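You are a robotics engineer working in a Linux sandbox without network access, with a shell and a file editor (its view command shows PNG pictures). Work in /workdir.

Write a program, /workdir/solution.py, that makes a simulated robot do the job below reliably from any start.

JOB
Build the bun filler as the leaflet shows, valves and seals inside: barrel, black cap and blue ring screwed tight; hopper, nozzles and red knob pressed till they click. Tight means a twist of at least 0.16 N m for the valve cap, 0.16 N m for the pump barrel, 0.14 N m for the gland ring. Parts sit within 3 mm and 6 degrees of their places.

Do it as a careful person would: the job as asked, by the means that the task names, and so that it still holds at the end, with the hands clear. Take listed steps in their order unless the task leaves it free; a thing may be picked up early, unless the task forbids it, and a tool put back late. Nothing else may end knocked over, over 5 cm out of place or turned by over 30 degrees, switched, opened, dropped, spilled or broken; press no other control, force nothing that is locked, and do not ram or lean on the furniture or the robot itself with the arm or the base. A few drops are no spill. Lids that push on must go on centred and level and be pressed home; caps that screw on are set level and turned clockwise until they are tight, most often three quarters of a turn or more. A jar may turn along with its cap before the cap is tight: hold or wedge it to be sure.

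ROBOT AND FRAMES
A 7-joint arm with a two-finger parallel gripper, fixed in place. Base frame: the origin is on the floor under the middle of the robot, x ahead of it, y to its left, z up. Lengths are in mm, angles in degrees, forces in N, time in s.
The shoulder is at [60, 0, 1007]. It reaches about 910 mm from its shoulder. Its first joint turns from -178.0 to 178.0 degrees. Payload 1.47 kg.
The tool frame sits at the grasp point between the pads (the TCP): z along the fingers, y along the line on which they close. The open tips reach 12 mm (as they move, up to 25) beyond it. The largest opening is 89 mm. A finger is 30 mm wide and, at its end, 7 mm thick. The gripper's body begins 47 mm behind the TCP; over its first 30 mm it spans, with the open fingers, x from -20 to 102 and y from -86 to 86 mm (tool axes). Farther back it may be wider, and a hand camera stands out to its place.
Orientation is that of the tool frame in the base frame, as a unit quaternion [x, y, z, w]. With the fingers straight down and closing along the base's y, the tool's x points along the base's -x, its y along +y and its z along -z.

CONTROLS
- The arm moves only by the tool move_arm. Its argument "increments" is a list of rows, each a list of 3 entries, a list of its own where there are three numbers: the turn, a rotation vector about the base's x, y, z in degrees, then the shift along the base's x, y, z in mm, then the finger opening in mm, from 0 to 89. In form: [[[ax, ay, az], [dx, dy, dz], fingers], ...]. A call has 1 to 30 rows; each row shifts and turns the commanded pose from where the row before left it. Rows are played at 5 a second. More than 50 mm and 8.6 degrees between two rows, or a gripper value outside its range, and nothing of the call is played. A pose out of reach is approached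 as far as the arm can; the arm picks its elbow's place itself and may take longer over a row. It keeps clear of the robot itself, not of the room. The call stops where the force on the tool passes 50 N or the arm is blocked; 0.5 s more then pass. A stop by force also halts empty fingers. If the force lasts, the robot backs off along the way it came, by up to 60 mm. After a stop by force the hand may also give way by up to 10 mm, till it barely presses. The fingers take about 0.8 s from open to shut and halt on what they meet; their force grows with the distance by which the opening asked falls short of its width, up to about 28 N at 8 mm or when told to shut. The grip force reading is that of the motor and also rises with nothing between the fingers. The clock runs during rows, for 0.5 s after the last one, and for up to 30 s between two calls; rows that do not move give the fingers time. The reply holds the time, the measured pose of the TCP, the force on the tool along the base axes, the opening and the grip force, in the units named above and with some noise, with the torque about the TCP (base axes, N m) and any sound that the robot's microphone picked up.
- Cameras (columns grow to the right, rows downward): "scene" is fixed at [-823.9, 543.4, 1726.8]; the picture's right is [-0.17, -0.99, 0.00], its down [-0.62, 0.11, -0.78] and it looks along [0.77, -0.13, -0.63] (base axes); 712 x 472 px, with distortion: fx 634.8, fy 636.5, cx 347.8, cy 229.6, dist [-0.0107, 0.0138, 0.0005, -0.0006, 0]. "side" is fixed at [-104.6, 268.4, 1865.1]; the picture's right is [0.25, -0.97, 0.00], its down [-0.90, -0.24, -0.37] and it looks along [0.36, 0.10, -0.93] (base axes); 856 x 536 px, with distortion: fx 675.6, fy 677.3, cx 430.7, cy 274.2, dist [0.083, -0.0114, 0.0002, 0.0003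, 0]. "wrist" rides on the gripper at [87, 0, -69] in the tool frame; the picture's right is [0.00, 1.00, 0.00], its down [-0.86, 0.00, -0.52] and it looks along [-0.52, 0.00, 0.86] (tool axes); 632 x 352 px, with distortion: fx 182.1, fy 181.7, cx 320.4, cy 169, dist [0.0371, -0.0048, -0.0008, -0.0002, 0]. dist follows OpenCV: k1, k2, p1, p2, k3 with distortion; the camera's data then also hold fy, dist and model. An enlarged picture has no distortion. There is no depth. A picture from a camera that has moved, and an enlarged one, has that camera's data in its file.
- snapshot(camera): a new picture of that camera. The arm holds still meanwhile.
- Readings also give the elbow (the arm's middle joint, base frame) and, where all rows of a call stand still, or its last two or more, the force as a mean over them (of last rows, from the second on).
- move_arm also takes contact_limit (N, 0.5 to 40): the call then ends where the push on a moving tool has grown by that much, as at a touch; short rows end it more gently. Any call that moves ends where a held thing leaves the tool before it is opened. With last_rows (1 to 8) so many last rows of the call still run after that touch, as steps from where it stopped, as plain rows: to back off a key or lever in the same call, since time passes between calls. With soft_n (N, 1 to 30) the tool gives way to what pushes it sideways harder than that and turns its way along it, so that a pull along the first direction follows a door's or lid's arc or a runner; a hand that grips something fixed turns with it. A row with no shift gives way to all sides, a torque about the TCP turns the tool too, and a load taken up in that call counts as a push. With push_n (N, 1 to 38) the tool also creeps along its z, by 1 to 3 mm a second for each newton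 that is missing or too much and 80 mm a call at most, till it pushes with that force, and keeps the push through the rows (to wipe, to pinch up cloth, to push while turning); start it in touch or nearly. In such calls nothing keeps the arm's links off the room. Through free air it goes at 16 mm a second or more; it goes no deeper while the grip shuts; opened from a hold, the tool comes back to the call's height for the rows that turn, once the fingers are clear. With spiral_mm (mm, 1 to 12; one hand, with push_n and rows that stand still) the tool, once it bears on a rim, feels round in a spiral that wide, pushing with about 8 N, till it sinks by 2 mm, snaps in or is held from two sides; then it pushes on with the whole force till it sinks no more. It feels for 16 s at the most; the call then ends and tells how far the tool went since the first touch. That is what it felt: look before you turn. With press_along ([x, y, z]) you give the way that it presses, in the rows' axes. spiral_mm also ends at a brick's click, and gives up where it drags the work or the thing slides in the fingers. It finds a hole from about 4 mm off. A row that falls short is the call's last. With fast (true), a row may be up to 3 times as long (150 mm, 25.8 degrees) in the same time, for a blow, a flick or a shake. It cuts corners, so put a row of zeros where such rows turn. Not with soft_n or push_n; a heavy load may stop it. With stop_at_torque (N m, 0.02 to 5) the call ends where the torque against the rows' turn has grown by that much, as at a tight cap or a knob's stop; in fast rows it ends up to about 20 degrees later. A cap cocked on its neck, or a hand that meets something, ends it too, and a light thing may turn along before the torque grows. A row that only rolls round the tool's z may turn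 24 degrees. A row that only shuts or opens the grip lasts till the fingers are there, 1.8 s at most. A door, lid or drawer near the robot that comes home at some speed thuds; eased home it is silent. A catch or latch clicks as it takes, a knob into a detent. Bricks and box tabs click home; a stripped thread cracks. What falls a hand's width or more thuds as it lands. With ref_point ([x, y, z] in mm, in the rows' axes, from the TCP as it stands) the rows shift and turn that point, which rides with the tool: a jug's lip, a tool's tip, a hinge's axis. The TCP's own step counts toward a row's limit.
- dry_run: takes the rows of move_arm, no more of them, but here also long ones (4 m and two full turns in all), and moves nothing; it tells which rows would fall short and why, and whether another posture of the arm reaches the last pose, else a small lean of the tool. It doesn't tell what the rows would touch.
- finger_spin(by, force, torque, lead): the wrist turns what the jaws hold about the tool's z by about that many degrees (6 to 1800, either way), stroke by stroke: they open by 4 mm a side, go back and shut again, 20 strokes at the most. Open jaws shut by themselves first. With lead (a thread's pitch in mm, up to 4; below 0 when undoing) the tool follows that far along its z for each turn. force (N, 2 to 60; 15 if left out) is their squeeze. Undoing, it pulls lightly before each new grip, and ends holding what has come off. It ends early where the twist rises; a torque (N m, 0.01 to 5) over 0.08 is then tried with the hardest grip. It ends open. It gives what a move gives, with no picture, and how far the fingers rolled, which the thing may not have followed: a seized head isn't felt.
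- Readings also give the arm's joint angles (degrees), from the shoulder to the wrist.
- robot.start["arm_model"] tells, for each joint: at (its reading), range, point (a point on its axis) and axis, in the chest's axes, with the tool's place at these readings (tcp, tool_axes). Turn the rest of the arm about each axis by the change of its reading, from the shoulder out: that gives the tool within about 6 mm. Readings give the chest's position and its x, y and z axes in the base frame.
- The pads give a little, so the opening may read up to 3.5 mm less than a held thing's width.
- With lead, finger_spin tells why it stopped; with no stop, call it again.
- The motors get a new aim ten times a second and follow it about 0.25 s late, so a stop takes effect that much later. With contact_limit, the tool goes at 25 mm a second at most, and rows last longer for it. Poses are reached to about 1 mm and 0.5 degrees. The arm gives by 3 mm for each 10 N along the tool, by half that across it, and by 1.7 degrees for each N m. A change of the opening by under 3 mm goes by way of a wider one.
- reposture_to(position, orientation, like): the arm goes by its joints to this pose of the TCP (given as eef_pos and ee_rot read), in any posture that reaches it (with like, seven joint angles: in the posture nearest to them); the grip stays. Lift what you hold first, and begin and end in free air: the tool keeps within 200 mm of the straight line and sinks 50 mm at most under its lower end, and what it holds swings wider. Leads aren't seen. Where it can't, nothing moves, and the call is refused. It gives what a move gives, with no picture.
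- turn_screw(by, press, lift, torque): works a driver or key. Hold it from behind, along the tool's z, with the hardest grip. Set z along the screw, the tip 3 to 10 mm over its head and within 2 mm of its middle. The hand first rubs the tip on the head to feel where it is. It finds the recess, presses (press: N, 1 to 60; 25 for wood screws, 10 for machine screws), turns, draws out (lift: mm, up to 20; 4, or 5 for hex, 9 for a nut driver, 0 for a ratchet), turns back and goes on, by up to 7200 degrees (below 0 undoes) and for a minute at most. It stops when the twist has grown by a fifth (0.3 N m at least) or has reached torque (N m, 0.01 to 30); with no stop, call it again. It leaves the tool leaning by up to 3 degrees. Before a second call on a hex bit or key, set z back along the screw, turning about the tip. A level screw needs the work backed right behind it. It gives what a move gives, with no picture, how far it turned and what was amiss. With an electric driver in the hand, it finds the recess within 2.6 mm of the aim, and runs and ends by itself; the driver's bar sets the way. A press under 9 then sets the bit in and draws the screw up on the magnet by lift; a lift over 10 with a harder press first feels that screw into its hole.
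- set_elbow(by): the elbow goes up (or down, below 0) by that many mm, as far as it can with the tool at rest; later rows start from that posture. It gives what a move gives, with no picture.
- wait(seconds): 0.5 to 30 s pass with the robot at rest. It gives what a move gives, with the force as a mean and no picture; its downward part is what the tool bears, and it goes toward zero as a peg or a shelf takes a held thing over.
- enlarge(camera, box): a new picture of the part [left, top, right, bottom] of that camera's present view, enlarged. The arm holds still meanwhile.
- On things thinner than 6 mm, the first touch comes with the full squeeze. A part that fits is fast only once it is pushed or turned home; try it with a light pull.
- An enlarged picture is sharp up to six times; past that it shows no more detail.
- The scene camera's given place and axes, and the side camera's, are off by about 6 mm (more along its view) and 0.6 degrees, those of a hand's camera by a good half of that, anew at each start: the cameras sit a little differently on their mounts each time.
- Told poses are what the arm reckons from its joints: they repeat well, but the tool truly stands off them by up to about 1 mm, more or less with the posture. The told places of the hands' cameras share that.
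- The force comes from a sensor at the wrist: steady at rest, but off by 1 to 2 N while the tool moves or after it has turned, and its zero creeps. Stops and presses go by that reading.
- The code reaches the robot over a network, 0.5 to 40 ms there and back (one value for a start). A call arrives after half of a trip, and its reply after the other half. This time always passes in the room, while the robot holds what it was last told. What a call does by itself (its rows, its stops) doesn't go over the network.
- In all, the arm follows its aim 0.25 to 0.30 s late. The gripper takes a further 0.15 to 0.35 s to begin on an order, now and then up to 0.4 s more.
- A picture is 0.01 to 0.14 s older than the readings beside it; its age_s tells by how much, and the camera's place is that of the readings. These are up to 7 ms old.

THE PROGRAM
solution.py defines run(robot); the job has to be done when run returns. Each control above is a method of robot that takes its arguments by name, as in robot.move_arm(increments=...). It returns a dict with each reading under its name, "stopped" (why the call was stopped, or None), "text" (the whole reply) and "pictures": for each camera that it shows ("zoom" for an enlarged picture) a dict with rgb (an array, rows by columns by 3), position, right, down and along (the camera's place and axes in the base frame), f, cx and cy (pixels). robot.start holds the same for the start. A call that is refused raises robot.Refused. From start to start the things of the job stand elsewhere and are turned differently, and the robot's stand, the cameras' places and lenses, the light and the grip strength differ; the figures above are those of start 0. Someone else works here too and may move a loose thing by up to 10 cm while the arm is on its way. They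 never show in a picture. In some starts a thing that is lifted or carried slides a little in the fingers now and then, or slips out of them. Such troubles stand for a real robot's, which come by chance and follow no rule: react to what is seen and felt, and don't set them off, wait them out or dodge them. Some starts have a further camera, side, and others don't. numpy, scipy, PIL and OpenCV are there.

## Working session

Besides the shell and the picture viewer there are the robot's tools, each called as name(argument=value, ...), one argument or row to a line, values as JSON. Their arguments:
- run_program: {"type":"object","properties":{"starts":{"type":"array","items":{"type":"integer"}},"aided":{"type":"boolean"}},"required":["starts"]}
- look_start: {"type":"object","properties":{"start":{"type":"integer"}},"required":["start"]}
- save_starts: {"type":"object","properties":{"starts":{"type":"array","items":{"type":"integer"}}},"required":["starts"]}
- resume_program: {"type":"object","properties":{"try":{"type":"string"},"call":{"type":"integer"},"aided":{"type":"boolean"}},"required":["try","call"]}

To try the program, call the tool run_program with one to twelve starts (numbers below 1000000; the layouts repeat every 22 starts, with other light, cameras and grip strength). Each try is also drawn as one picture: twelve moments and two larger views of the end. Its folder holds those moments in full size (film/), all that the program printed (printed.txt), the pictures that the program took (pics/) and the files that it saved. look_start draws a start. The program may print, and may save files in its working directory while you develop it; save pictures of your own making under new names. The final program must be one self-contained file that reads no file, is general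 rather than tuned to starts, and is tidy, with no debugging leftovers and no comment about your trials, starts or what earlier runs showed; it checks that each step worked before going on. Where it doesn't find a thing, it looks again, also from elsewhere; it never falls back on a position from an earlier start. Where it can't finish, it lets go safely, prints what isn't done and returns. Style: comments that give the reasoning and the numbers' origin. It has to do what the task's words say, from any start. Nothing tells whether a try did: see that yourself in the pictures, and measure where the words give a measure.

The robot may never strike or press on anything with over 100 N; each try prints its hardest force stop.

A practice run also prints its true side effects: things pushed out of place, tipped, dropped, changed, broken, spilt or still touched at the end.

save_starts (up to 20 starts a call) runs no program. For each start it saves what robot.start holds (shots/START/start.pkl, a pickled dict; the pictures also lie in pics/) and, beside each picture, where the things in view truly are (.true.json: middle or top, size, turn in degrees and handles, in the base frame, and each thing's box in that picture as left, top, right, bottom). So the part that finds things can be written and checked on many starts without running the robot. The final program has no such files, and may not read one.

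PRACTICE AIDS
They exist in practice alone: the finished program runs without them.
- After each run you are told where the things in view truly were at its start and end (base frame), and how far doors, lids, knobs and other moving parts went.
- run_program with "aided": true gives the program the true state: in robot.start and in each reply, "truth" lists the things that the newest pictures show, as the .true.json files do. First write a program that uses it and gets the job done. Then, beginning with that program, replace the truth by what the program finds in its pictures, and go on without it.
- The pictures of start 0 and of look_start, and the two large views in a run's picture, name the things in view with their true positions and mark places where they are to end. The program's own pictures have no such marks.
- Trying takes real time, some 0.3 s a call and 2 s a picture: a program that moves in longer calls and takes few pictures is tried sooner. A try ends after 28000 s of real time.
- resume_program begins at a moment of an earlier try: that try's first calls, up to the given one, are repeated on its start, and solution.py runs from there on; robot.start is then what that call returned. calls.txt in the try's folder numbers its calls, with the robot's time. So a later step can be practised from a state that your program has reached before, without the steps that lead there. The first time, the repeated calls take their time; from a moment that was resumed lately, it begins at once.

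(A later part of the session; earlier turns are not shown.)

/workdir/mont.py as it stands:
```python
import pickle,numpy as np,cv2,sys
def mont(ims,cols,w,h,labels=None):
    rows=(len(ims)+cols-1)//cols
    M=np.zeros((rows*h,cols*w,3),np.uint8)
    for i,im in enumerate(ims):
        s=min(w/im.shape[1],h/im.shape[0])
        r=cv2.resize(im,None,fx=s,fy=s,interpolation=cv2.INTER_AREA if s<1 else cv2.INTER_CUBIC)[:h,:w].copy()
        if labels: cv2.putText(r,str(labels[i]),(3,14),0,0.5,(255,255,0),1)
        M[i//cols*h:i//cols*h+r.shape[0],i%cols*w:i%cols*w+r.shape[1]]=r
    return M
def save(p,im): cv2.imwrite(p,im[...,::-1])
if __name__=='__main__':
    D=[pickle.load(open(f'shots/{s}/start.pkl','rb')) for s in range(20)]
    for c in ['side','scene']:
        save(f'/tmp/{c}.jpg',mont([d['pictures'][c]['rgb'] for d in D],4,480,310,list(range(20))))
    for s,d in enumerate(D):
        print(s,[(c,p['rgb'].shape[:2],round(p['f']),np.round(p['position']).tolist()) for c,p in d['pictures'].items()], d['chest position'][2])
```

```bash
cd /workdir && cat src/b_shapes.py; ls; ls runs 2>/dev/null | tail -20; cat dev/off.py; cat dev/test_find.py
```

```text
# ----------------------------------------------------------------------------------------
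# The things. Sizes are measured from enlarged pictures. Each thing's origin is the middle
# of its foot and its z is up when it stands as the leaflet shows it.
# ----------------------------------------------------------------------------------------

TABLE = 740.0  # height of the table top
BOARD = 8.0  # thickness of the two grey boards
SEAL_REST = 7.0  # the seals wait on little rests on a board

# Axes of the base's five ports, in the base's own frame.
INLET, PUMP, OUTLET = (-66, 17), (20, 17), (86, 17)
SPIGOTS = ((34, -37), (90, -37))

# Where the pads may bear on a part: from which height to which, how thick it is there (a cone:
# at both ends), how far off its axis that is, and how much worse it is than a good hold.
Hold = namedtuple("Hold", "low high width side handicap", defaults=(0, 0))


class Kind:
    """A sort of thing: how it looks and, for a part, how it is held.

    colour, probe: its colour class, and a point of it that shows that colour from all sides.
    squeeze: by how much the opening asked falls short of the width (8 mm is the full force).
    lying: tilt of its axis and height of its origin when it lies on its side.
    support: whether parts can stand on it.
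    """

    def __init__(self, name, solids, colour, probe, holds=(), squeeze=13, lying=None, support=False):
        self.name, self.solids, self.colour, self.probe = name, solids, colour, np.array(probe)
        self.holds, self.squeeze, self.lying, self.support = holds, squeeze, lying, support
        self.skin = np.vstack([solid.skin(3 if holds else 6) for solid in solids])
        self.bounds = Box(self.skin.min(0), self.skin.max(0))
        self.girth, _, self.height = self.bounds.high
        self.middle = self.height / 2 * UP
        self.radius = norm(self.skin - self.middle, axis=1).max()

    def plus(self, part, at, height):
        """This kind with a part of another mounted on it."""
        mounted = Lathe(part.solids[0].section + [0, height], at)
        return Kind(self.name, self.solids + [mounted], self.colour, self.probe, support=self.support)


BASE = Kind("base", [
    Box((-120, -61, 0), (120, 60, 6)),
    Box((-98, -13, 6), (111.8, 46.8, 37.3)),
    Box((18.3, -54.6, 6), (105.7, -13, 29.4)),
    Lathe([(21.8, 37.8), (21.8, 72), (19.6, 72), (18.3, 70.7), (18.3, 56), (8.8, 56),
           (7.9, 55.1), (7.9, 38)], INLET),
    Lathe([(21.6, 37.8), (21.6, 54), (19.6, 54), (18.3, 52.7), (18.3, 38)], PUMP),
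    Lathe([(16, 37.8), (16, 52), (12.7, 52), (12.7, 60.6), (11.5, 61.8), (8.8, 61.8),
           (7.9, 60.9), (7.9, 38)], OUTLET),
    *(Lathe([(0, 30), (4.9, 30), (4.9, 40.8), (3.7, 42), (0, 42)], at) for at in SPIGOTS),
], "grey", (62, -37, 30), support=True)


def holder(at, inner, outer):
    """A ring or a peg, 10 mm high, on a board."""
    return Lathe([(inner, BOARD), (outer, BOARD), (outer, BOARD + 10), (inner, BOARD + 10)], at)


PLATE = Box((-128, -133, 0), (128, 133, BOARD))
FITTINGS_BOARD = Kind("fittings board", [
    PLATE, holder((10, 80), 15.5, 20), holder((-85, -105), 8.5, 13), holder((-25, -105), 8.5, 13),
    holder((40, -105), 0, 4.5), holder((95, -105), 0, 4.5),
], "grey", (0, -120, BOARD), support=True)
PARTS_BOARD = Kind("parts board", [
    PLATE, holder((-55, 60), 19, 26),
    *(Box((x - 3, -109, BOARD), (x + 3, -91, BOARD + SEAL_REST)) for x in (-37, -13, 43, 67)),
], "grey", (0, -120, BOARD), support=True)
# An A3 sheet that leans back by 30 degrees, with its lower edge on a foot 4.5 mm high.
LEAFLET = Kind("leaflet", [Box((-210, 0, 0), (210, 1, 297))], "pale", (0, 0, 15), lying=(30, 4.5))

VALVE = Kind("valve", [Lathe([
    (0, 0), (6.3, 0), (7.3, 1), (7.3, 14), (6, 16), (6, 35), (5, 36), (0, 36)])],
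    "blue", (0, 0, 14), [Hold(25, 36, 12)], lying=(93.6, 8.2))
CAP = Kind("black cap", [Lathe([
    (13.5, 0), (16.4, 0), (16.4, 27.8), (14.1, 30), (0, 30), (0, 25), (13.5, 25)])],
    "dark", (0, 0, 8), [Hold(10, 28, 32.8)], lying=(90, 16.4))
SEAL = Kind("seal", [Lathe([
    (12.1, 0), (16.5, 0), (17.5, 1), (17.5, 5), (16.5, 6), (12.1, 6)])],
    "red", (15, 0, 3), [Hold(0.3, 6, 35)], squeeze=3.5)
BARREL = Kind("barrel", [Lathe([
    (15, 0), (17.4, 0), (17.4, 10), (21.3, 10), (21.3, 25.2), (17.5, 26.4), (17.5, 90),
    (15, 90)])],
    "steel", (0, 0, 45), [Hold(60, 90, 35)], lying=(93.2, 22.4))
PISTON = Kind("piston", [Lathe([
    (0, 0), (14.3, 0), (14.3, 16.2), (5.9, 16.2), (5.9, 115), (4, 115), (4, 124), (3, 125),
    (0, 125)])],
    "steel", (0, 0, 50), [Hold(94, 115, 11.8), Hold(25, 60, 11.8, handicap=4)], lying=(95, 15.5))
GLAND = Kind("blue ring", [Lathe([
    (17.8, 0), (21.9, 0), (21.9, 14.7), (20.7, 16), (6.6, 16), (6.6, 11), (17.8, 11)])],
    "blue", (13, 0, 12), [Hold(2.5, 15, 43.8)], lying=(90, 21.9))
KNOB = Kind("red knob", [Lathe([
    (4.8, 0), (14.7, 0), (15.9, 2), (15.9, 18.5), (13, 23.8), (0, 25), (0, 10), (4.8, 10)])],
    "red", (0, 0, 14), [Hold(4, 19, 31.8)], lying=(90, 15.9))
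# Too wide for the hand, the hopper is pinched by its wall; out of reach there, by its flange.
HOPPER = Kind("hopper", [Lathe([
    (14.7, 0), (17.6, 0), (17.6, 10.5), (22.3, 10.5), (22.3, 15), (17.8, 15), (17.8, 30), (55.1, 75),
    (55.1, 110), (52.3, 110), (52.3, 76.2), (14.7, 30)])],
    "steel", (0, 0, 60), lying=(63, 14.5),
    holds=[Hold(86, 110, 6.5, 53), Hold(86, 110, 6.5, -53), Hold(10, 15, 44.6, handicap=10)])
LID = Kind("lid", [Lathe([
    (0, 0), (51, 0), (51, 8), (56.7, 9.4), (8.4, 10), (8.4, 19.3), (12.9, 20.3),
    (12.9, 31), (10.9, 33), (0, 33)])],
    "dark", (0, 0, 25), [Hold(17, 31, 25.8)])
NOZZLE = Kind("nozzle", [Lathe([
    (0, 0), (9.8, 0), (9.8, 16), (8, 16), (6.1, 22), (2.9, 74), (0, 74)])],
    "steel", (0, 0, 16), [Hold(22, 60, (12.7, 7.8)), Hold(52, 74, (8.8, 6), handicap=1.5)],
    lying=(97, 11.4))

PARTS = {HOPPER: 1, LID: 1, GLAND: 1, KNOB: 1, SEAL: 2, BARREL: 1, PISTON: 1, VALVE: 2, CAP: 1,
         NOZZLE: 2}


class Thing:
    """One thing in the room, and where it was last seen."""

    def __init__(self, kind, frame, score=0.0):
        self.kind, self.frame, self.score = kind, frame, score

    @property
    def foot(self):
        return self.frame[:3, 3]

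    @property
    def axis(self):
        return self.frame[:3, 2]

    @property
    def middle(self):
        return apply(self.frame, self.kind.middle)
L
S
build.sh
dev
lay.py
mont.py
pics
runs
shots
solution.py
src
src_v1
src_v2
start0
018_start5
018_start6
018_start7
018_start8
019_start66
019_start75
019_start76
019_start78
019_start79
019_start80
019_start81
019_start85
020_start67
020_start68
020_start69
020_start70
020_start78
020_start80
020_start81
020_start84
"""offline harness: exec the sources, load collected runs"""
import glob,pickle,sys,time,os
os.environ.setdefault('OMP_NUM_THREADS','1'); os.environ.setdefault('OPENBLAS_NUM_THREADS','1')
sys.path.insert(0,'/workdir')
from mont import mont,save
for _f in sorted(glob.glob('/workdir/src/*.py')): exec(compile(open(_f).read(),_f,'exec'))
NAMES={'bun filler base':BASE,'poppet valve':VALVE,'sealing ring':SEAL,'pump piston':PISTON,'hopper lid':LID,'filling nozzle':NOZZLE,'valve cap':CAP,'pump barrel':BARREL,'gland ring':GLAND,'plunger knob':KNOB,'custard hopper':HOPPER}
def rundir(s): return sorted(glob.glob(f'/workdir/runs/0[01][089]_start{s}'))[-1]
def load(s):
    d=rundir(s); S=pickle.load(open(d+'/shots.pkl','rb')); st,T=pickle.load(open(d+'/start.pkl','rb'))
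    return S,st,T
def told_of(z): return pose(z['position'],Rotation.from_matrix(np.c_[z['right'],z['down'],z['along']]).as_matrix())
def pics(S,tag,mount): return [Picture(z,told_of(z),mount,[Thing(hand_in_view(round(z['w'])),z['tool'])]) for z in S if z['cam']=='wrist' and z['tag']==tag]
def draw(p,things,scale=1,others=(),col=(0,255,0)):
    im=cv2.resize(p.rgb.clip(0,255).astype(np.uint8),None,fx=scale,fy=scale,interpolation=cv2.INTER_CUBIC)
    for t in things:
        if p.project(t.middle)[1]<20: continue
        pts,px,_=p.outline(t,5/scale); ok=p.sees(apply(t.frame,pts),[o for o in others if o is not t])
        for u,v in (px[ok]+.5)*scale-.5: im[int(round(v)),int(round(u))]=col
    return im
KINDS={k.name:k for k in list(PARTS)+[BASE,LEAFLET,FITTINGS_BOARD,PARTS_BOARD]}
_k=BASE
for _i,_s in enumerate(STEPS): KINDS[f'base{_i+1}']=_k=_k.plus(_s.kind,_s.port,_s.seat)
def load_room(s):
    tab,th=pickle.load(open(f'/workdir/dev/room{s}.pkl','rb')); room=Room(); room.table=tab
    th=[Thing(KINDS[n],f) for n,f in th]; room.base=th[0]; room.furniture=th[1:4]; room.loose=th[4:]
    for t in room.loose:
        a=angle_between(t.axis,UP)
        if a<5 or a>170: t.frame=pose([*t.middle[:2],room.ground(t.middle[None])[0]+7*(t.kind is SEAL)])
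        else:
            p=apply(t.frame,t.kind.skin); t.frame=shifted(t.frame,max(0,740-p[:,2].min())*UP)
    class R: pass
    r=R(); r.start=pickle.load(open(rundir(s)+'/start.pkl','rb'))[0]
    return room,Arm(r),r
def topdown(room,extra=()):
    im=np.full((560,600,3),255,np.uint8); P=lambda p:(((np.asarray(p)[...,:2]+[200,250])/2*[1,-1]+[0,559]).astype(int))
    cv2.polylines(im,[cv2.convexHull(P(room.table))],True,(200,150,100))
    for r in (400,715): cv2.circle(im,tuple(P(SHOULDER)),r//2,(200,200,200))
    C={'blue':(0,0,255),'red':(255,0,0),'dark':(0,0,0),'steel':(0,150,150),'grey':(190,190,190),'pale':(220,200,120)}
    for t in room.things:
        q=P(apply(t.frame,t.kind.skin)); q=q[(q>=0).all(1)&(q<[600,560]).all(1)]; im[q[:,1],q[:,0]]=C[t.kind.colour]
        if t.kind in PARTS and t.axis[2]<.99: cv2.arrowedLine(im,tuple(P(t.middle)),tuple(P(t.middle+80*unit(t.axis*[1,1,0]))),(255,0,255))
    for e in extra:
        q=P(e); q=q[(q>=0).all(1)&(q<[600,560]).all(1)]; im[q[:,1],q[:,0]]=(0,200,0)
    return im
def state(run,k,lay):
    st=pickle.load(open(f'/workdir/runs/{run}/states.pkl','rb'))[0][k]
    room,arm,r=load_room(44+lay); f=lambda L:[Thing(KINDS[n],F) for n,F in L]
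    room.table=st['table']; room.base=Thing(BASE,st['base']); room.furniture=f(st['furniture']); room.loose=f(st['loose'])
    r.start=dict(r.start); r.start.update(st['start']); return room,Arm(r)
exec(open('/workdir/dev/off.py').read())
EXTRA=1
for s in map(int,sys.argv[1:]):
    S,st,T=load(s); mount=np.zeros(7); t0=time.time()
    P=pics(S,'survey',mount); B=pics(S,'base',mount); room=Room(); room.find_table(P)
    b=room.find_fixture(BASE,P); out=[f'base {b.score:.2f}']
    room.base=fit(b,B+P,freedom((5,5,.5),(0,0,2)),blur=8,mount_slack=np.array([4,4,6,.4,.4,.4,.3]))
    for kind,name in ((LEAFLET,'bun filler leaflet'),(FITTINGS_BOARD,'grey fittings board'),(PARTS_BOARD,'grey parts board')):
        t=[t for t in T if t['name']==name][0]; f=room.find_fixture(kind,P)
        if f is None: out.append('NO '+name); continue
        room.furniture.append(f); e=wrap(azimuth_of(f.frame[:3,0])-t['yaw']); out.append(f'{f.score:.2f}'+(' BADYAW%d'%e if abs(e)>2 else ''))
    t1=time.time()
    for kind,n in PARTS.items():
        G=room.find_parts(kind,n,P); tr=[t for t in T if NAMES.get(t['name']) is kind]
        def d(r):
            t=min(tr,key=lambda t:norm(r.middle-t['centre'])); e=norm(r.middle-t['centre']); a=angle_between(r.axis,UP)-t['tilt']
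            return f'{r.score*100:.0f}'+(f'(BAD {e:.0f}mm {a:.0f}deg)' if e>4 or abs(a)>8 else '')
        out.append(kind.name.split()[-1]+' '+','.join(d(r) for r in G[:n])+('/%.0f'%(100*G[n].score) if len(G)>n else ' MISSING' if len(G)<n else ''))
        room.loose+=G[:n]
    print(s,' '.join(out),round(t1-t0),round(time.time()-t1),flush=True)
    pickle.dump((room.table,[(t.kind.name,t.frame) for t in room.things]),open(f'/workdir/dev/room{s}.pkl','wb'))
import resource; print(resource.getrusage(0).ru_maxrss/1024)
```

```bash
cd /workdir && cat dev/trace.py | head -120; ./S 020_start80 30; ./S 020_start68 30; ls -la runs/020_start80 runs/020_start68 | head -40
```

```text
# ======================= dev trace (not part of the final file) =======================
import time as _time, pickle as _pickle, traceback as _tb, os as _os, builtins as _bi
cv2.setNumThreads(1)
try:
    import ctypes as _ct, glob as _gl
    for _l in _gl.glob(_os.path.dirname(np.__file__)+'/../*.libs/*openblas*'):
        for _n in ('scipy_openblas_set_num_threads64_','scipy_openblas_set_num_threads','openblas_set_num_threads'):
            try: getattr(_ct.CDLL(_l),_n)(1)
            except Exception: pass
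except Exception: pass
_N={'bun filler base':BASE,'poppet valve':VALVE,'sealing ring':SEAL,'pump piston':PISTON,'hopper lid':LID,'filling nozzle':NOZZLE,'valve cap':CAP,'pump barrel':BARREL,'gland ring':GLAND,'plunger knob':KNOB,'custard hopper':HOPPER}
class _G: best={}; log=None; b=None; n=0; truth=[]; t=0; npic=0; ctx=[]; out=[]
def _L(*a): _bi.print(f'{_G.n:4d} {_G.t:6.1f}',*a,file=_G.log,flush=True)
def print(*a): _L('PRINT',*a); _G.out.append(' '.join(map(str,a)))
def _r(v,k=1): return np.round(np.asarray(v,float),k).tolist()
class _Spy:
    def __init__(s,r): s.r=r; s.start=r.start; s.Refused=r.Refused
    def __getattr__(s,name):
        def call(**kw):
            if _time.time()-_G.t0>MAXREAL: raise RuntimeError('dev time limit')
            _G.n+=1; rep=getattr(s.r,name)(**kw); _G.t=rep.get('time_s',_G.t)
            if name=='enlarge':
                _G.truth=rep.get('truth',[]); _G.z=rep['pictures']['zoom']
            elif name=='dry_run':
                if 'would fall short' in rep: _L('  DRY',rep['text'][:300].replace('\n',' | '))
            else:
                ex=[l[:110] for l in rep['text'].split('\n') if l.split(':')[0] not in ('time_s','eef_pos','ee_rot','contact_force','ft_torque','gripper_width','gripper_force','joint angles','elbow','chest position','chest axes','mean force',"joints allow a turn about the tool's z of",'stops so far')]
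                _L('    .',name[:6],len(kw.get('increments',[])),*[f'{k[:4]}={v}' for k,v in kw.items() if k not in('increments','position','orientation','like')],rep['eef_pos'],'F',rep['contact_force'],'w',rep['gripper_width'],rep['gripper_force'],'q',[int(a) for a in rep['joint angles']],*(['!!']+ex if ex else []))
            return rep
        return call
def _err(t):
    c=[x for x in _G.truth if x['name'] in _N and _N[x['name']].name==t.kind.name]
    if not c: return ''
    x=min(c,key=lambda x:norm(t.middle-x['centre'])); return f"ERR {_r(t.middle+_G.b.offset-x['centre'])} true tilt {x['tilt']}"
def _kn(k): return k.name+(str(len(k.solids)-8) if k.name=='base' and k is not BASE else '')
_fit0=fit; _FITS=[]
def fit(thing,pictures,*a,**k):
    r=_fit0(thing,pictures,*a,**k); c=_G.ctx[-1] if _G.ctx else ''
    key=(c,r.kind.name,tuple(p.id for p in pictures)); better=r.score>_G.best.get(key,-1)+.02
    if better: _G.best[key]=r.score
    if better and c not in('find_parts',) and not (c=='check_neighbours' and r.score>.45):
        ids=[p.id for p in pictures]; _FITS.append((c,_kn(r.kind),thing.frame,r.frame,ids,r.score,[(_kn(t.kind),t.frame) for t in _G.b.room.things if t is not _G.b.held and norm(t.middle-thing.middle)>1e-6]))
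        _L(f'  fit#{len(_FITS)-1}',c,r.kind.name,'pics',ids if len(ids)<5 else len(ids),'score %.2f'%r.score,'moved',_r(r.middle-thing.middle),'foot',_r(r.foot),'tilt %.1f'%angle_between(r.axis,UP),_err(r))
    return r
def _wrap(cls,name,show=None):
    f=getattr(cls,name)
    def g(self,*a,**k):
        _G.ctx.append(name); t0=_time.process_time()
        try: r=f(self,*a,**k)
        finally: _G.ctx.pop()
        if show: _L(' >',name,show(self,r,*a),'cpu %.1f'%(_time.process_time()-t0))
        return r
    setattr(cls,name,g)
def _pl(s,p,*a): return p and f'p{p[0].pitch} g{_r(p[0].frame[:3,3])} c{p[0].cost:.1f} take {_r(to_polar(p[1].tool),0)} o{p[1].opening} c{p[1].cost:.1f} put {_r(to_polar(p[2].tool),0)} o{p[2].opening} c{p[2].cost:.1f}'
_wrap(Planner,'to_seat',_pl); _wrap(Planner,'aside',_pl)
_wrap(Room,'find_parts',lambda s,r,k,*a:(k.name,[(_r(t.middle,0),round(angle_between(t.axis,UP)),round(float(t.score),2)) for t in r])); _wrap(Room,'find_fixture')
for _n in ('inspect','check_neighbours','calibrate','take','set_down'): _wrap(Handler,_n)
_wrap(Handler,'check_hold',lambda s,r,*a:f'in hand {_r(s.in_hand[:3,3]-inverse(s.grasp.frame)[:3,3])} axis {_r(np.degrees(s.in_hand[:3,2]-inverse(s.grasp.frame)[:3,2]))}')
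_wrap(Handler,'lower',lambda s,r,*a:f'short {r:.1f} off {_r((s.arm.tool-a[0])[:2,3])}'); _wrap(Handler,'table_azimuth',lambda s,r:r)
for _n in ('hover','line_up'): _wrap(Builder,_n)
for _n in ('screw','recover','resists_pull'): _wrap(Builder,_n,lambda s,r,*a:r)
_photo0=Handler.photograph
def _photo(s,box):
    p=_photo0(s,box); p.id=_G.npic; _G.npic+=1; z=_G.z
    _pickle.dump(dict(png=cv2.imencode('.jpg',z['rgb'],[cv2.IMWRITE_JPEG_QUALITY,96,cv2.IMWRITE_JPEG_SAMPLING_FACTOR,0x111111])[1],f=z['f'],cx=z['cx'],cy=z['cy'],told=p.told,w=s.arm.width,load=s.held and (s.held.kind.name,p.screens[1].frame),truth=_G.truth,ctx=list(_G.ctx)),_G.picf)
    return p
Handler.photograph=_photo
def _state(b): 
    f=lambda L:[(t.kind.name,t.frame) for t in L]
    return dict(table=b.room.table,base=b.room.base.frame,furniture=f(b.room.furniture),loose=f(b.room.loose),caught=b.arm.caught,mount=b.mount.copy(),offset=b.offset,lens=b.lens,opening=b.arm.opening,n=_G.n,start={k:v for k,v in b.robot.start.items() if k in('arm_model','chest position','chest axes')})
_do0=Builder.do; _STATES={}
def _do(s,step):
    _L('==== STEP',STEPS.index(step),step.name); _STATES[STEPS.index(step)]=_state(s); _pickle.dump((_STATES,_FITS),open('states.pkl','wb')); r=_do0(s,step)
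    if r: _L('  DONE',STEPS.index(step),_r(_G.mis))
    return r
Builder.do=_do
_mis0=Builder.misfit
def _mis(s,*a): _G.mis=_mis0(s,*a); return _G.mis
Builder.misfit=_mis
_init0=Handler.__init__
def _init(s,robot): _G.b=s; _init0(s,robot)
Handler.__init__=_init
_run0=run
RESUME=None; LAST=None; ONLY=None; MAXREAL=4200
def run(robot):
    _G.log=open('log.txt','w'); _G.picf=open('pics.pkl','wb'); spy=_Spy(robot); _G.t0=t0=_time.time()
    try:
        if RESUME:
            K={k.name:k for k in list(PARTS)+[BASE,LEAFLET,FITTINGS_BOARD,PARTS_BOARD]}; f=lambda L:[Thing(K[n],F) for n,F in L]
            st=_pickle.load(open(f'/workdir/runs/{RESUME[0]}/states.pkl','rb'))[0][RESUME[1]]
            spy.start=dict(robot.wait(seconds=0.5)); spy.start.update(st['start'],pictures={'wrist':st['lens']}); b=Builder(spy); r=b.room; _G.n=st['n']+1
            r.table=st['table']; r.base=Thing(BASE,st['base']); r.furniture=f(st['furniture']); r.loose=f(st['loose']); b.arm.caught=st['caught']; b.mount[:]=st['mount']; b.offset=st['offset']; b.arm.opening=st['opening']; b.surveys=1
            for step in STEPS[:RESUME[1]]: r.base.kind=r.base.kind.plus(step.kind,step.port,step.seat)
            for step in STEPS[RESUME[1]:LAST]:
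                if not b.do(step): break
        else:
            if LAST is not None: del STEPS[LAST:]
            if ONLY: STEPS[:]=[STEPS[i] for i in ONLY]
            _run0(spy)
    except Exception: _L('CRASH',_tb.format_exc()); _G.out.append('CRASH '+_tb.format_exc()[-300:])
    _pickle.dump((_STATES,_FITS),open('states.pkl','wb')); _G.picf.close()
    _L('END real %.0f cpu %.0f rss %d'%(_time.time()-t0,_time.process_time(),__import__('resource').getrusage(0).ru_maxrss/1024)); _bi.print(len(_G.out),'lines;',' '.join(_G.out[-1:])[-300:])
## 020_start80 done 1 355 calls 348.0s END real 534 cpu 68 rss 343
   94 !! heard: thud | 94 At the inlet valve: the valve slipped out. | 105 The valve isn't where it was; looking for it. | 352 No valve is to be seen. | 355 Not done: outlet valve,black cap,hopper seal,barrel seal,barrel,piston,blue ring,red knob,hopper,lid,first noz
## 020_start68 done 4 503 calls 581.5s END real 823 cpu 76 rss 400
   293 !! heard: thud stopped in row 12: the held thing left the tool; the co | 293 At the barrel seal: the arm stopped on its way (stopped in row 12: the held thing left the tool; the commanded | 304 The seal isn't where it was; looking for it. | 500 No seal is to be seen. | 503 Not done: barrel seal,barrel,piston,blue ring,red knob,hopper,lid,first nozzle,second nozzle.
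runs/020_start68:
total 13220
drwxr-xr-x  4 agent agent     4096 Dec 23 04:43 .
drwxr-xr-x 70 agent agent     4096 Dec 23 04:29 ..
-rw-r--r--  1 agent agent    10110 Jan  1  1970 calls.txt
drwxr-xr-x  2 agent agent     4096 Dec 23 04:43 film
-rw-r--r--  1 agent agent  1468315 Jan  1  1970 film.png
-rw-r--r--  1 agent agent    36894 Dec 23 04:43 log.txt
drwxr-xr-x  2 agent agent    12288 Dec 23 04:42 pics
-rw-r--r--  1 agent agent 10976775 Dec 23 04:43 pics.pkl
-rw-r--r--  1 agent agent      111 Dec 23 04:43 printed.txt
-rw-r--r--  1 agent agent   102986 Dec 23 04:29 solution.py
-rw-r--r--  1 agent agent   890032 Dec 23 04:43 states.pkl

runs/020_start80:
total 12788
drwxr-xr-x  4 agent agent     4096 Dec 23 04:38 .
drwxr-xr-x 70 agent agent     4096 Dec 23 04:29 ..
-rw-r--r--  1 agent agent     7050 Jan  1  1970 calls.txt
drwxr-xr-x  2 agent agent     4096 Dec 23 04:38 film
-rw-r--r--  1 agent agent  1420774 Jan  1  1970 film.png
-rw-r--r--  1 agent agent    20917 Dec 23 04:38 log.txt
drwxr-xr-x  2 agent agent    12288 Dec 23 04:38 pics
-rw-r--r--  1 agent agent 10584911 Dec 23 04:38 pics.pkl
-rw-r--r--  1 agent agent      149 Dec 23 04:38 printed.txt
-rw-r--r--  1 agent agent   102986 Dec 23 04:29 solution.py
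-rw-r--r--  1 agent agent   905841 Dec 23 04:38 states.pkl
```

```bash
cd /workdir && cat src/c_arm.py
```

```text
# ----------------------------------------------------------------------------------------
# The arm and its hand.
# ----------------------------------------------------------------------------------------

SHOULDER = np.array([60.0, 0.0, 1007.0])
WIDE = 89.0  # the largest opening
OVERHEAD = 1070.0  # with the TCP this high the fingers clear the leaflet, the tallest thing


class Mishap(Exception):
    """A move or a step didn't go as it should."""


def tip_reach(opening):
    """How far the tips stand beyond the TCP: they swing on 55 mm links, from 12 to 25 mm."""
    return np.sqrt(55 ** 2 - (opening / 2 - 9) ** 2) - 30


@lru_cache(maxsize=None)
def hand_shape(opening):
    """The hand as blocks in the tool frame, measured from pictures."""
    y, z = opening / 2, tip_reach(opening)
    # A pad, its holder and three blocks for the links.
    finger = [((-16, y, z - 41), (16, y + 7, z)), ((-8, y, z - 52), (8, y + 14, z - 9)),
              ((-14, min(y, 13), -62), (14, y + 18, z - 40)), ((-7, y + 10, z - 75), (7, y + 33, z - 42)),
              ((-7, y + 30, z - 95), (7, min(y + 52, 86), z - 55))]
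    # The gripper's body, which widens toward the wrist; the wrist; the camera and its strut;
    # the black box on the other side. All have 2 mm to spare for a slight lean of the hand.
    body = [((-27, -52, -80), (29, 52, -47)), ((-35, -53, -120), (35, 53, -80)),
            ((-40, -55, -185), (40, 52, -120)), ((-45, -45, -290), (45, 45, -185)),
            ((72, -15, -103), (109, 15, -65)), ((30, -8, -131), (80, 8, -88)),
            ((-59, -19, -122), (-30, 19, -81))]
    fingers = [Box(np.multiply(a, (1, side, 1)), np.multiply(b, (1, side, 1)))
               for a, b in finger for side in (1, -1)]
    return fingers + [Box(*corners) for corners in body]


@lru_cache(maxsize=None)
def hand_points(opening):
    """Points all over the hand, for keeping it clear of things.

    The pads end 2.5 mm short: so the same clearance that keeps the hand 3 mm from its
    neighbours lets the tips go down to half a millimetre over the table.
    """
    boxes = hand_shape(opening)
    points = np.vstack([box.skin(4 if k < 4 else 10) for k, box in enumerate(boxes)])
    return np.minimum(points, [np.inf, np.inf, tip_reach(opening) - 2.5])


@lru_cache(maxsize=None)
def hand_in_view(opening):
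    """What the camera sees of the hand: the fingers and the front of the body."""
    boxes = hand_shape(opening)
    return Kind("hand", boxes[:6] + boxes[10:11], "dark", (0, 0, 0))


def pointing_down(heading, pitch=0.0):
    """The tool's axes with its camera side toward the heading; a pitch lifts that side."""
    x = level(heading)
    return np.stack([x, np.cross(-UP, x), -UP], 1) @ turn([0, pitch, 0])


def to_polar(frame):
    """A tool pose as the arm sees it: azimuth, radius, height, heading and lean (two numbers).

    Heading and lean count from the arm's own direction, so the heading is close to the
    wrist's roll. A path that is straight in these numbers never winds the wrist past its end.
    """
    out = frame[:3, 3] - SHOULDER
    azimuth = azimuth_of(out)
    local = turn(-azimuth * UP) @ frame[:3, :3]
    lean = swing(-UP, local[:, 2])
    heading = azimuth_of(lean.T @ local[:, 0])
    return np.array([azimuth, norm(out[:2]), frame[2, 3], heading, *turn_vector(lean)[:2]])


def from_polar(polar):
    azimuth, radius, height, heading, *lean = polar
    position = np.append((SHOULDER + radius * level(azimuth))[:2], height)
    return pose(position, turn(azimuth * UP) @ turn([*lean, 0]) @ pointing_down(heading))


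def polar_path(start, goal):
    """Poses along the arm's natural arc from start to goal, about one row apart."""
    a, b = to_polar(start), to_polar(goal)
    d = np.abs(b - a)
    length = norm([np.radians(d[0]) * max(a[1], b[1]), d[1], d[2]])
    angle = norm([b[0] + b[3] - a[0] - a[3], d[4], d[5]])
    return [from_polar(p) for p in np.linspace(a, b, int(max(length / 45, angle / 7.5)) + 2)[1:]]


class Arm:
    """Moves the tool through poses and keeps the newest readings."""

    def __init__(self, robot):
        self.robot = robot
        self.reading = robot.start
        self.model = {key: np.array(value) for key, value in robot.start["arm_model"].items()}
        self.chest = pose(robot.start["chest position"], np.array(robot.start["chest axes"]).T)
        self.opening = WIDE
        self.caught = 0  # how many catches have been heard to take, and not to let go again

    @property
    def tool(self):
        return pose(self.reading["eef_pos"], Rotation.from_quat(self.reading["ee_rot"]).as_matrix())

    @property
    def width(self):
        return self.reading["gripper_width"]

    @property
    def force(self):
        return np.array(self.reading["contact_force"])

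    def forward(self, joints):
        """The tool's pose and each joint's point and axis at these joint angles."""
        motion, points, axes = self.chest, [], []
        for point, axis, angle in zip(self.model["point"], self.model["axis"],
                                      joints - self.model["at"]):
            points.append(apply(motion, point))
            axes.append(motion[:3, :3] @ axis)
            motion = motion @ turned_about(point, turn(axis * angle))
        tool = motion @ pose(self.model["tcp"], self.model["tool_axes"].T)
        return tool, np.array(points), np.array(axes)

    def posture(self, frame):
        """Joint angles and points that reach a pose with the elbow up (joint 3 at 0), or None."""
        # The wrist's centre, 247 mm behind the TCP and 76 mm off the tool's axis, can't be
        # farther from the shoulder than upper arm and forearm are long.
        x, y, z = apply(inverse(frame), SHOULDER)
        if np.hypot(np.hypot(x, y) - 76, z + 247) > 645:
            return None
        azimuth, _, _, heading, *_ = to_polar(frame)
        joints = np.array([azimuth, 15, 0, 105, 0, 60, -heading])
        free = [0, 1, 3, 4, 5, 6]
        for _ in range(25):
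            tool, points, axes = self.forward(joints)
            # One radian of turn counts as 200 mm of shift.
            error = np.append(frame[:3, 3] - tool[:3, 3],
                              200 * np.radians(turn_vector(frame @ inverse(tool))))
            if norm(error) < 0.5:
                break
            slope = np.hstack([np.cross(axes, tool[:3, 3] - points), 200 * axes])[free].T
            step = np.degrees(np.linalg.solve(slope.T @ slope + 25 * np.eye(6), slope.T @ error))
            joints[free] += step * min(1, 25 / np.abs(step).max())
        else:
            return None
        # Keep off a stretched or folded elbow and a straight wrist, where the arm can't follow
        # a line. The last 10 degrees of roll, past the joint's end, come from a swing of the elbow.
        low, high = (-170, -80, -1, 20, -120, 14, -185), (170, 105, 1, 172, 120, 150, 185)
        return (joints, points) if np.all((joints > low) & (joints < high)) else None

    def row(self, shift=(0, 0, 0), rotation=(0, 0, 0)):
        return [[float(angle) for angle in rotation], [float(way) for way in shift], self.opening]

    def rows(self, frames, step=48.0, twist=8.5):
        """Rows from the present pose through the poses, none longer than step or twist."""
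        rows = []
        for last, frame in zip([self.tool] + frames, frames):
            shift, rotation = (frame - last)[:3, 3], turn_vector(frame @ inverse(last))
            count = int(max(norm(shift) / step, norm(rotation) / twist)) + 1
            rows += [self.row(shift / count, rotation / count)] * count
        return rows

    def note(self, reply):
        self.reading = reply
        sounds = " ".join(re.findall("heard:(.*)", reply["text"]))
        self.caught = max(self.caught + len(re.findall("snap|click", sounds)) - sounds.count("pop"), 0)

    def play(self, rows, **options):
        """Plays rows. Returns why the arm stopped early, or None."""
        for first in range(0, len(rows), 30):
            self.note(self.robot.move_arm(increments=rows[first:first + 30], **options))
            if self.reading["stopped"] or "out of reach" in self.reading["text"]:
                return self.reading["stopped"] or "out of reach"
        return None

    def move(self, frames, step=48.0, **options):
        """Moves through poses where nothing should be in the way, and comes to rest."""
        stopped = self.play(self.rows(frames, step) + [self.row()], **options)
        if stopped:
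            raise Mishap(f"the arm stopped on its way ({stopped})")

    def nudge(self, shift=(0, 0, 0), rotation=(0, 0, 0)):
        """One short row. It adds to the commanded pose, so a push that is there stays."""
        self.play([self.row(shift, rotation)])

    def settle(self, frame):
        """Takes out what friction in the joints leaves of a move, up to a millimetre."""
        for _ in range(3):
            shift, rotation = (frame - self.tool)[:3, 3], turn_vector(frame @ inverse(self.tool))
            if norm(shift) < 0.6 and norm(rotation) < 0.5:
                break
            self.nudge(0.6 * shift, 0.6 * rotation)  # a joint that breaks loose goes a little far

    def can_follow(self, frames):
        """Asks the robot whether the arm gets through the poses from where it is."""
        frames = frames[::-1][::len(frames) // 30 + 1][::-1]
        return "would fall short" not in self.robot.dry_run(increments=self.rows(frames, np.inf, np.inf))

    def set_fingers(self, opening):
        self.opening = float(np.clip(opening, 0, WIDE))
        self.play([self.row()] * 2)

    def raise_elbow(self):
        """The arm drops its elbow when the wrist nears its end; this brings it back up."""
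        posture = self.posture(self.tool)
        sag = posture[1][3, 2] - self.reading["elbow"][2] if posture else 0
        if sag > 30 and abs(posture[0][6]) < 135:
            self.note(self.robot.set_elbow(by=float(sag)))

    def reposture(self, frame):
        """Goes to a pose in the plain elbow-up posture."""
        self.note(self.robot.reposture_to(
            position=frame[:3, 3].tolist(), like=self.posture(frame)[0].tolist(),
            orientation=Rotation.from_matrix(frame[:3, :3]).as_quat().tolist()))

    def spin(self, by, **options):
        """Turns what is between the fingers by at least so much. Whether the twist stopped it."""
        # The strokes are 180 degrees long. A first, shorter one centres them in the wrist's
        # range, near whose ends the elbow would swing out.
        first = np.copysign(90, by) - self.reading["joint angles"][6]
        for angle in (first, by) if first * np.sign(by) > 30 else (by,):
            self.note(self.robot.finger_spin(by=float(angle), **options))
            self.opening = min(self.width, WIDE)
            if self.reading["stopped"]:
                return "twist" in self.reading["stopped"]
        return False
```

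```bash
cd /workdir && cat dev/fits.py; ./L 020_start80 85 135 | cut -c1-220; ./L 020_start68 285 320 | cut -c1-220
```

```text
"""python dev/fits.py RUN fit# fit# .. | pN (picture N plain) -> /tmp/m.jpg"""
exec(open('/workdir/dev/off.py').read())
d=glob.glob('/workdir/runs/'+sys.argv[1]+'*')[0]; ST,F=pickle.load(open(d+'/states.pkl','rb')); mount=list(ST.values())[0]['mount']
P=[]; f=open(d+'/pics.pkl','rb')
while True:
    try: P.append(pickle.load(f))
    except Exception: break
def pic(i):
    z=dict(P[i]); z['rgb']=cv2.imdecode(z['png'],1); s=[Thing(hand_in_view(round(z['w'])),z['told']@inverse(CAMERA))]
    p=Picture(z,z['told'],mount,s); p.load=z['load'] and Thing(KINDS[z['load'][0]],z['load'][1]); p.raw=z['rgb']; p.truth=z['truth']; return p
if __name__=='__main__':
    ims=[]
    for a in sys.argv[2:]:
        if a[0]=='p': ims.append(pic(int(a[1:])).raw.copy()); cv2.putText(ims[-1],a,(5,20),0,.7,(255,255,0),2); continue
        c,k,f0,f1,ids,sc,oth=F[int(a)]
        for i in ids[:2]:
            p=pic(i)
            if p.load and c!='check_hold': p.screens.append(p.load)
            p.rgb=p.raw; im=draw(p,[Thing(KINDS[k],f1)],1,[Thing(KINDS[n],x) for n,x in oth if not(n==k and norm((x-f0)[:3,3])<45)]); cv2.putText(im,f'#{a} p{i} {c} {sc:.2f}',(5,20),0,.7,(255,255,0),2); ims.append(im)
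    W=640; ims=[cv2.resize(i,(W,int(W*352/632)),interpolation=cv2.INTER_AREA) for i in ims]
    n=1 if len(ims)==1 else 2
    while len(ims)%n: ims.append(0*ims[0])
    cv2.imwrite('/tmp/m.jpg',np.vstack([np.hstack(ims[i:i+n]) for i in range(0,len(ims),n)])[...,::-1],[1,92])
85   fit#9 inspect valve pics [25,27] score 0.70 moved [0.2,-0.2,-0.1] foot [456.6,188.2,739.9] tilt 0.3 ERR [-0.6,-1.3,0.6] true tilt 0
85  > to_seat p0 g[0.0,0.0,49.9] c0.0 take [25.0,439.0,790.0,0.0,-0.0,0.0] o28 c0.1 put [54.0,617.0,838.0,-0.0,0.0,0.0] o28 c0.4
87 m 5 [456.4,189.0,900.0] F [-0.5,0.7,0.6] w 28.1 0.0
88 m 16 cont=6 [457.3,189.0,834.8] F [-0.1,0.1,-0.1] w 28.1 0.1
89   fit#10 take valve pics [29] score 0.64 moved [-0.4,-0.6,0.0] foot [456.2,187.7,739.9] tilt 0.3 ERR [-1.0,-1.9,0.6] true tilt 0
90 m 12 cont=6 [456.1,187.7,789.4] F [0.0,0.1,-0.1] w 28.1 0.2
91 m 2 [456.1,187.7,789.5] F [-0.1,0.0,-0.2] w 11.9 23.8
92 m 6 cont=10 [456.3,188.2,815.2] F [0.1,0.0,-0.2] w 11.9 24.0
94 m 12 [426.0,497.2,948.9] F [0.3,-0.2,0.1] w 0.0 19.4 !! heard: thud
94 PRINT At the inlet valve: the valve slipped out.
95 m 2 [425.9,496.6,948.8] F [-0.1,-0.2,-0.2] w 11.9 0.0
96 m 7 [426.1,496.3,993.4] F [0.1,-0.1,0.0] w 11.9 0.0
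97     . wait 0 seco=3 [426.1,496.3,993.4] F [0.2,-0.2,-0.2] w 11.9 0.2
97  > recover None
99 m 5 [490.0,406.1,970.6] F [0.1,-0.2,0.1] w 11.9 0.1
103 m 7 [319.7,531.3,968.7] F [0.1,-0.2,0.0] w 11.9 0.0
105   fit#11 inspect base pics [30,31,32,33] score 0.67 moved [0.3,0.1,0.0] foot [407.0,562.0,740.1] tilt 0.0 ERR [-0.2,-0.7,0.8] true tilt 0
105   fit#12 inspect valve pics [30,32] score 0.00 moved [0.6,1.0,-2.5] foot [429.3,497.0,775.0] tilt 9.0 ERR [40.5,-76.3,1.5] true tilt 62
105 PRINT The valve isn't where it was; looking for it.
107 m 3 [320.5,531.5,969.1] F [0.1,-0.5,-0.2] w 11.9 0.0
110 m 7 [490.4,405.2,969.0] F [0.1,-0.3,-0.1] w 11.9 0.0
111  > find_parts ('valve',[])
113 m 8 [614.6,208.4,931.7] F [-0.4,-0.5,-0.2] w 11.9 0.0
117 m 7 [651.5,-0.0,931.7] F [-0.2,-0.1,0.0] w 11.9 0.1
119   fit#13 inspect valve pics [36,38] score 0.66 moved [0.1,-0.2,0.4] foot [668.6,110.0,740.2] tilt 0.2 ERR [-0.6,-0.7,0.9] true tilt 0
119  > to_seat p0 g[0.0,0.0,49.9] c0.0 take [10.0,618.0,790.0,-0.0,0.0,0.0] o28 c0.0 put [54.0,617.0,838.0,0.0,0.0,0.0] o28 c0.4
121 m 5 [668.7,109.8,912.9] F [0.1,-0.4,-0.2] w 28.1 0.0
122 m 18 cont=6 [668.8,109.4,834.6] F [0.1,0.1,0.1] w 28.1 0.1
123   fit#14 take valve pics [40] score 0.66 moved [0.0,-0.3,0.0] foot [668.6,109.7,740.2] tilt 0.2 ERR [-0.6,-1.0,0.9] true tilt 0
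124 m 12 cont=6 [669.0,110.0,790.6] F [0.2,-0.2,0.0] w 28.1 0.2
125 m 1 [669.4,108.9,791.1] F [0.5,-0.1,-0.1] w 28.1 0.1
126 m 1 [668.0,109.3,789.8] F [-0.1,-0.1,0.0] w 28.1 0.0
127 m 1 [668.2,110.4,789.9] F [0.0,0.0,-0.2] w 28.1 0.1
128 m 2 [668.6,110.4,790.1] F [-0.1,0.0,0.0] w 11.9 23.8
129 m 6 cont=10 [668.6,110.3,815.2] F [0.2,0.0,0.0] w 11.9 23.3
131 m 15 [426.3,496.9,950.0] F [0.0,0.0,0.0] w 11.9 24.0
132   fit#15 check_hold valve pics [41] score 0.61 moved [-0.1,-0.5,-0.1] foot [426.1,495.8,899.9] tilt 0.7 ERR [-0.9,-1.7,0.6] true tilt 0
132  > check_hold in hand [-0.6,0.2,0.0] axis [0.7,-0.0,-0.0]
133   fit#16 hover base pics [42] score 0.69 moved [-0.1,-0.1,0.0] foot [406.9,561.8,740.1] tilt 0.0 ERR [-0.3,-0.8,0.8] true tilt 0
134 m 17 cont=6 [427.0,496.6,875.8] F [0.1,0.0,0.1] w 11.9 24.2
135   fit#17 check_hold valve pics [43] score 0.56 moved [0.0,-0.0,0.0] foot [427.1,496.0,825.7] tilt 0.4 ERR [-1.0,-1.5,0.4] true tilt 1
135  > check_hold in hand [-0.8,0.3,0.0] axis [1.0,0.0,-0.0]
135   fit#18 line_up base pics [43] score 0.61 moved [0.3,0.1,0.0] foot [407.2,561.9,740.1] tilt 0.0 ERR [0.0,-0.7,0.8] true tilt 0
285   fit#42 take seal pics [77] score 0.71 moved [-0.2,-0.1,-0.1] foot [50.9,593.4,755.7] tilt 0.3 ERR [-1.1,0.8,1.2] true tilt 0
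286 m 12 cont=6 [51.8,594.0,780.3] F [0.1,0.2,0.0] w 50.4 0.1
287 m 1 [51.1,594.2,780.8] F [0.1,-0.2,-0.3] w 50.4 0.0
288 m 1 [50.6,593.2,779.9] F [0.1,0.2,-0.2] w 50.4 0.0
289 m 1 [50.7,593.4,779.9] F [0.1,0.3,-0.2] w 50.4 0.1
290 m 2 [50.7,593.4,780.0] F [0.2,0.1,-0.1] w 34.3 10.0
291 m 6 cont=10 [51.0,593.3,805.8] F [0.0,0.1,-0.2] w 34.3 9.6
293 m 12 [303.8,451.5,923.7] F [-0.2,0.2,0.1] w 31.9 0.1 !! heard: thud stopped in row 12: the held thing left the tool; the commanded pose is now the measured one
293 PRINT At the barrel seal: the arm stopped on its way (stopped in row 12: the held thing left the tool; the commanded pose is now the measured one).
294 m 2 [304.3,451.5,923.8] F [-0.1,0.5,0.3] w 43.9 0.0
295 m 7 [304.2,450.9,968.9] F [-0.3,0.7,0.2] w 43.9 0.1
296     . wait 0 seco=3 [304.2,450.9,968.7] F [-0.1,0.6,0.2] w 43.9 0.0
296  > recover None
298 m 5 [380.2,369.8,954.4] F [-0.1,0.6,0.3] w 43.9 0.1
302 m 7 [193.4,471.3,954.7] F [-0.2,0.5,0.2] w 43.9 0.2
304   fit#43 inspect base pics [78,79,80,81] score 0.66 moved [0.1,0.2,0.0] foot [311.3,418.2,740.1] tilt 0.0 ERR [-1.7,1.6,5.6] true tilt 0
304   fit#44 inspect seal pics [78,80] score 0.00 moved [6.6,-5.5,3.0] foot [310.3,446.5,780.3] tilt 6.9 ERR [54.5,66.6,-15.2] true tilt 0
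304 PRINT The seal isn't where it was; looking for it.
306 m 3 [194.0,471.0,954.7] F [-0.2,0.6,0.2] w 43.9 0.2
309 m 7 [379.5,370.4,953.7] F [0.1,0.6,0.1] w 43.9 0.2
310  > find_parts ('seal',[])
312 m 9 [501.4,130.7,1069.9] F [-0.1,0.7,0.2] w 43.9 0.1
315 m 7 [404.7,305.0,1069.8] F [-0.1,0.4,0.1] w 43.9 0.1
318 m 7 [241.9,422.5,1069.7] F [0.0,0.6,0.3] w 43.9 0.0
```

```bash
cd /workdir && python dev/fits.py 020_start80 p31 p34 p35 p42 && cp /tmp/m.jpg /tmp/a.jpg && python dev/fits.py 020_start68 p82 p83 && cp /tmp/m.jpg /tmp/b.jpg && python -c "
import cv2,numpy as np
cv2.imwrite('/tmp/m.jpg',np.vstack([cv2.imread('/tmp/a.jpg'),cv2.imread('/tmp/b.jpg')]))"
```

```text
(no output)
```

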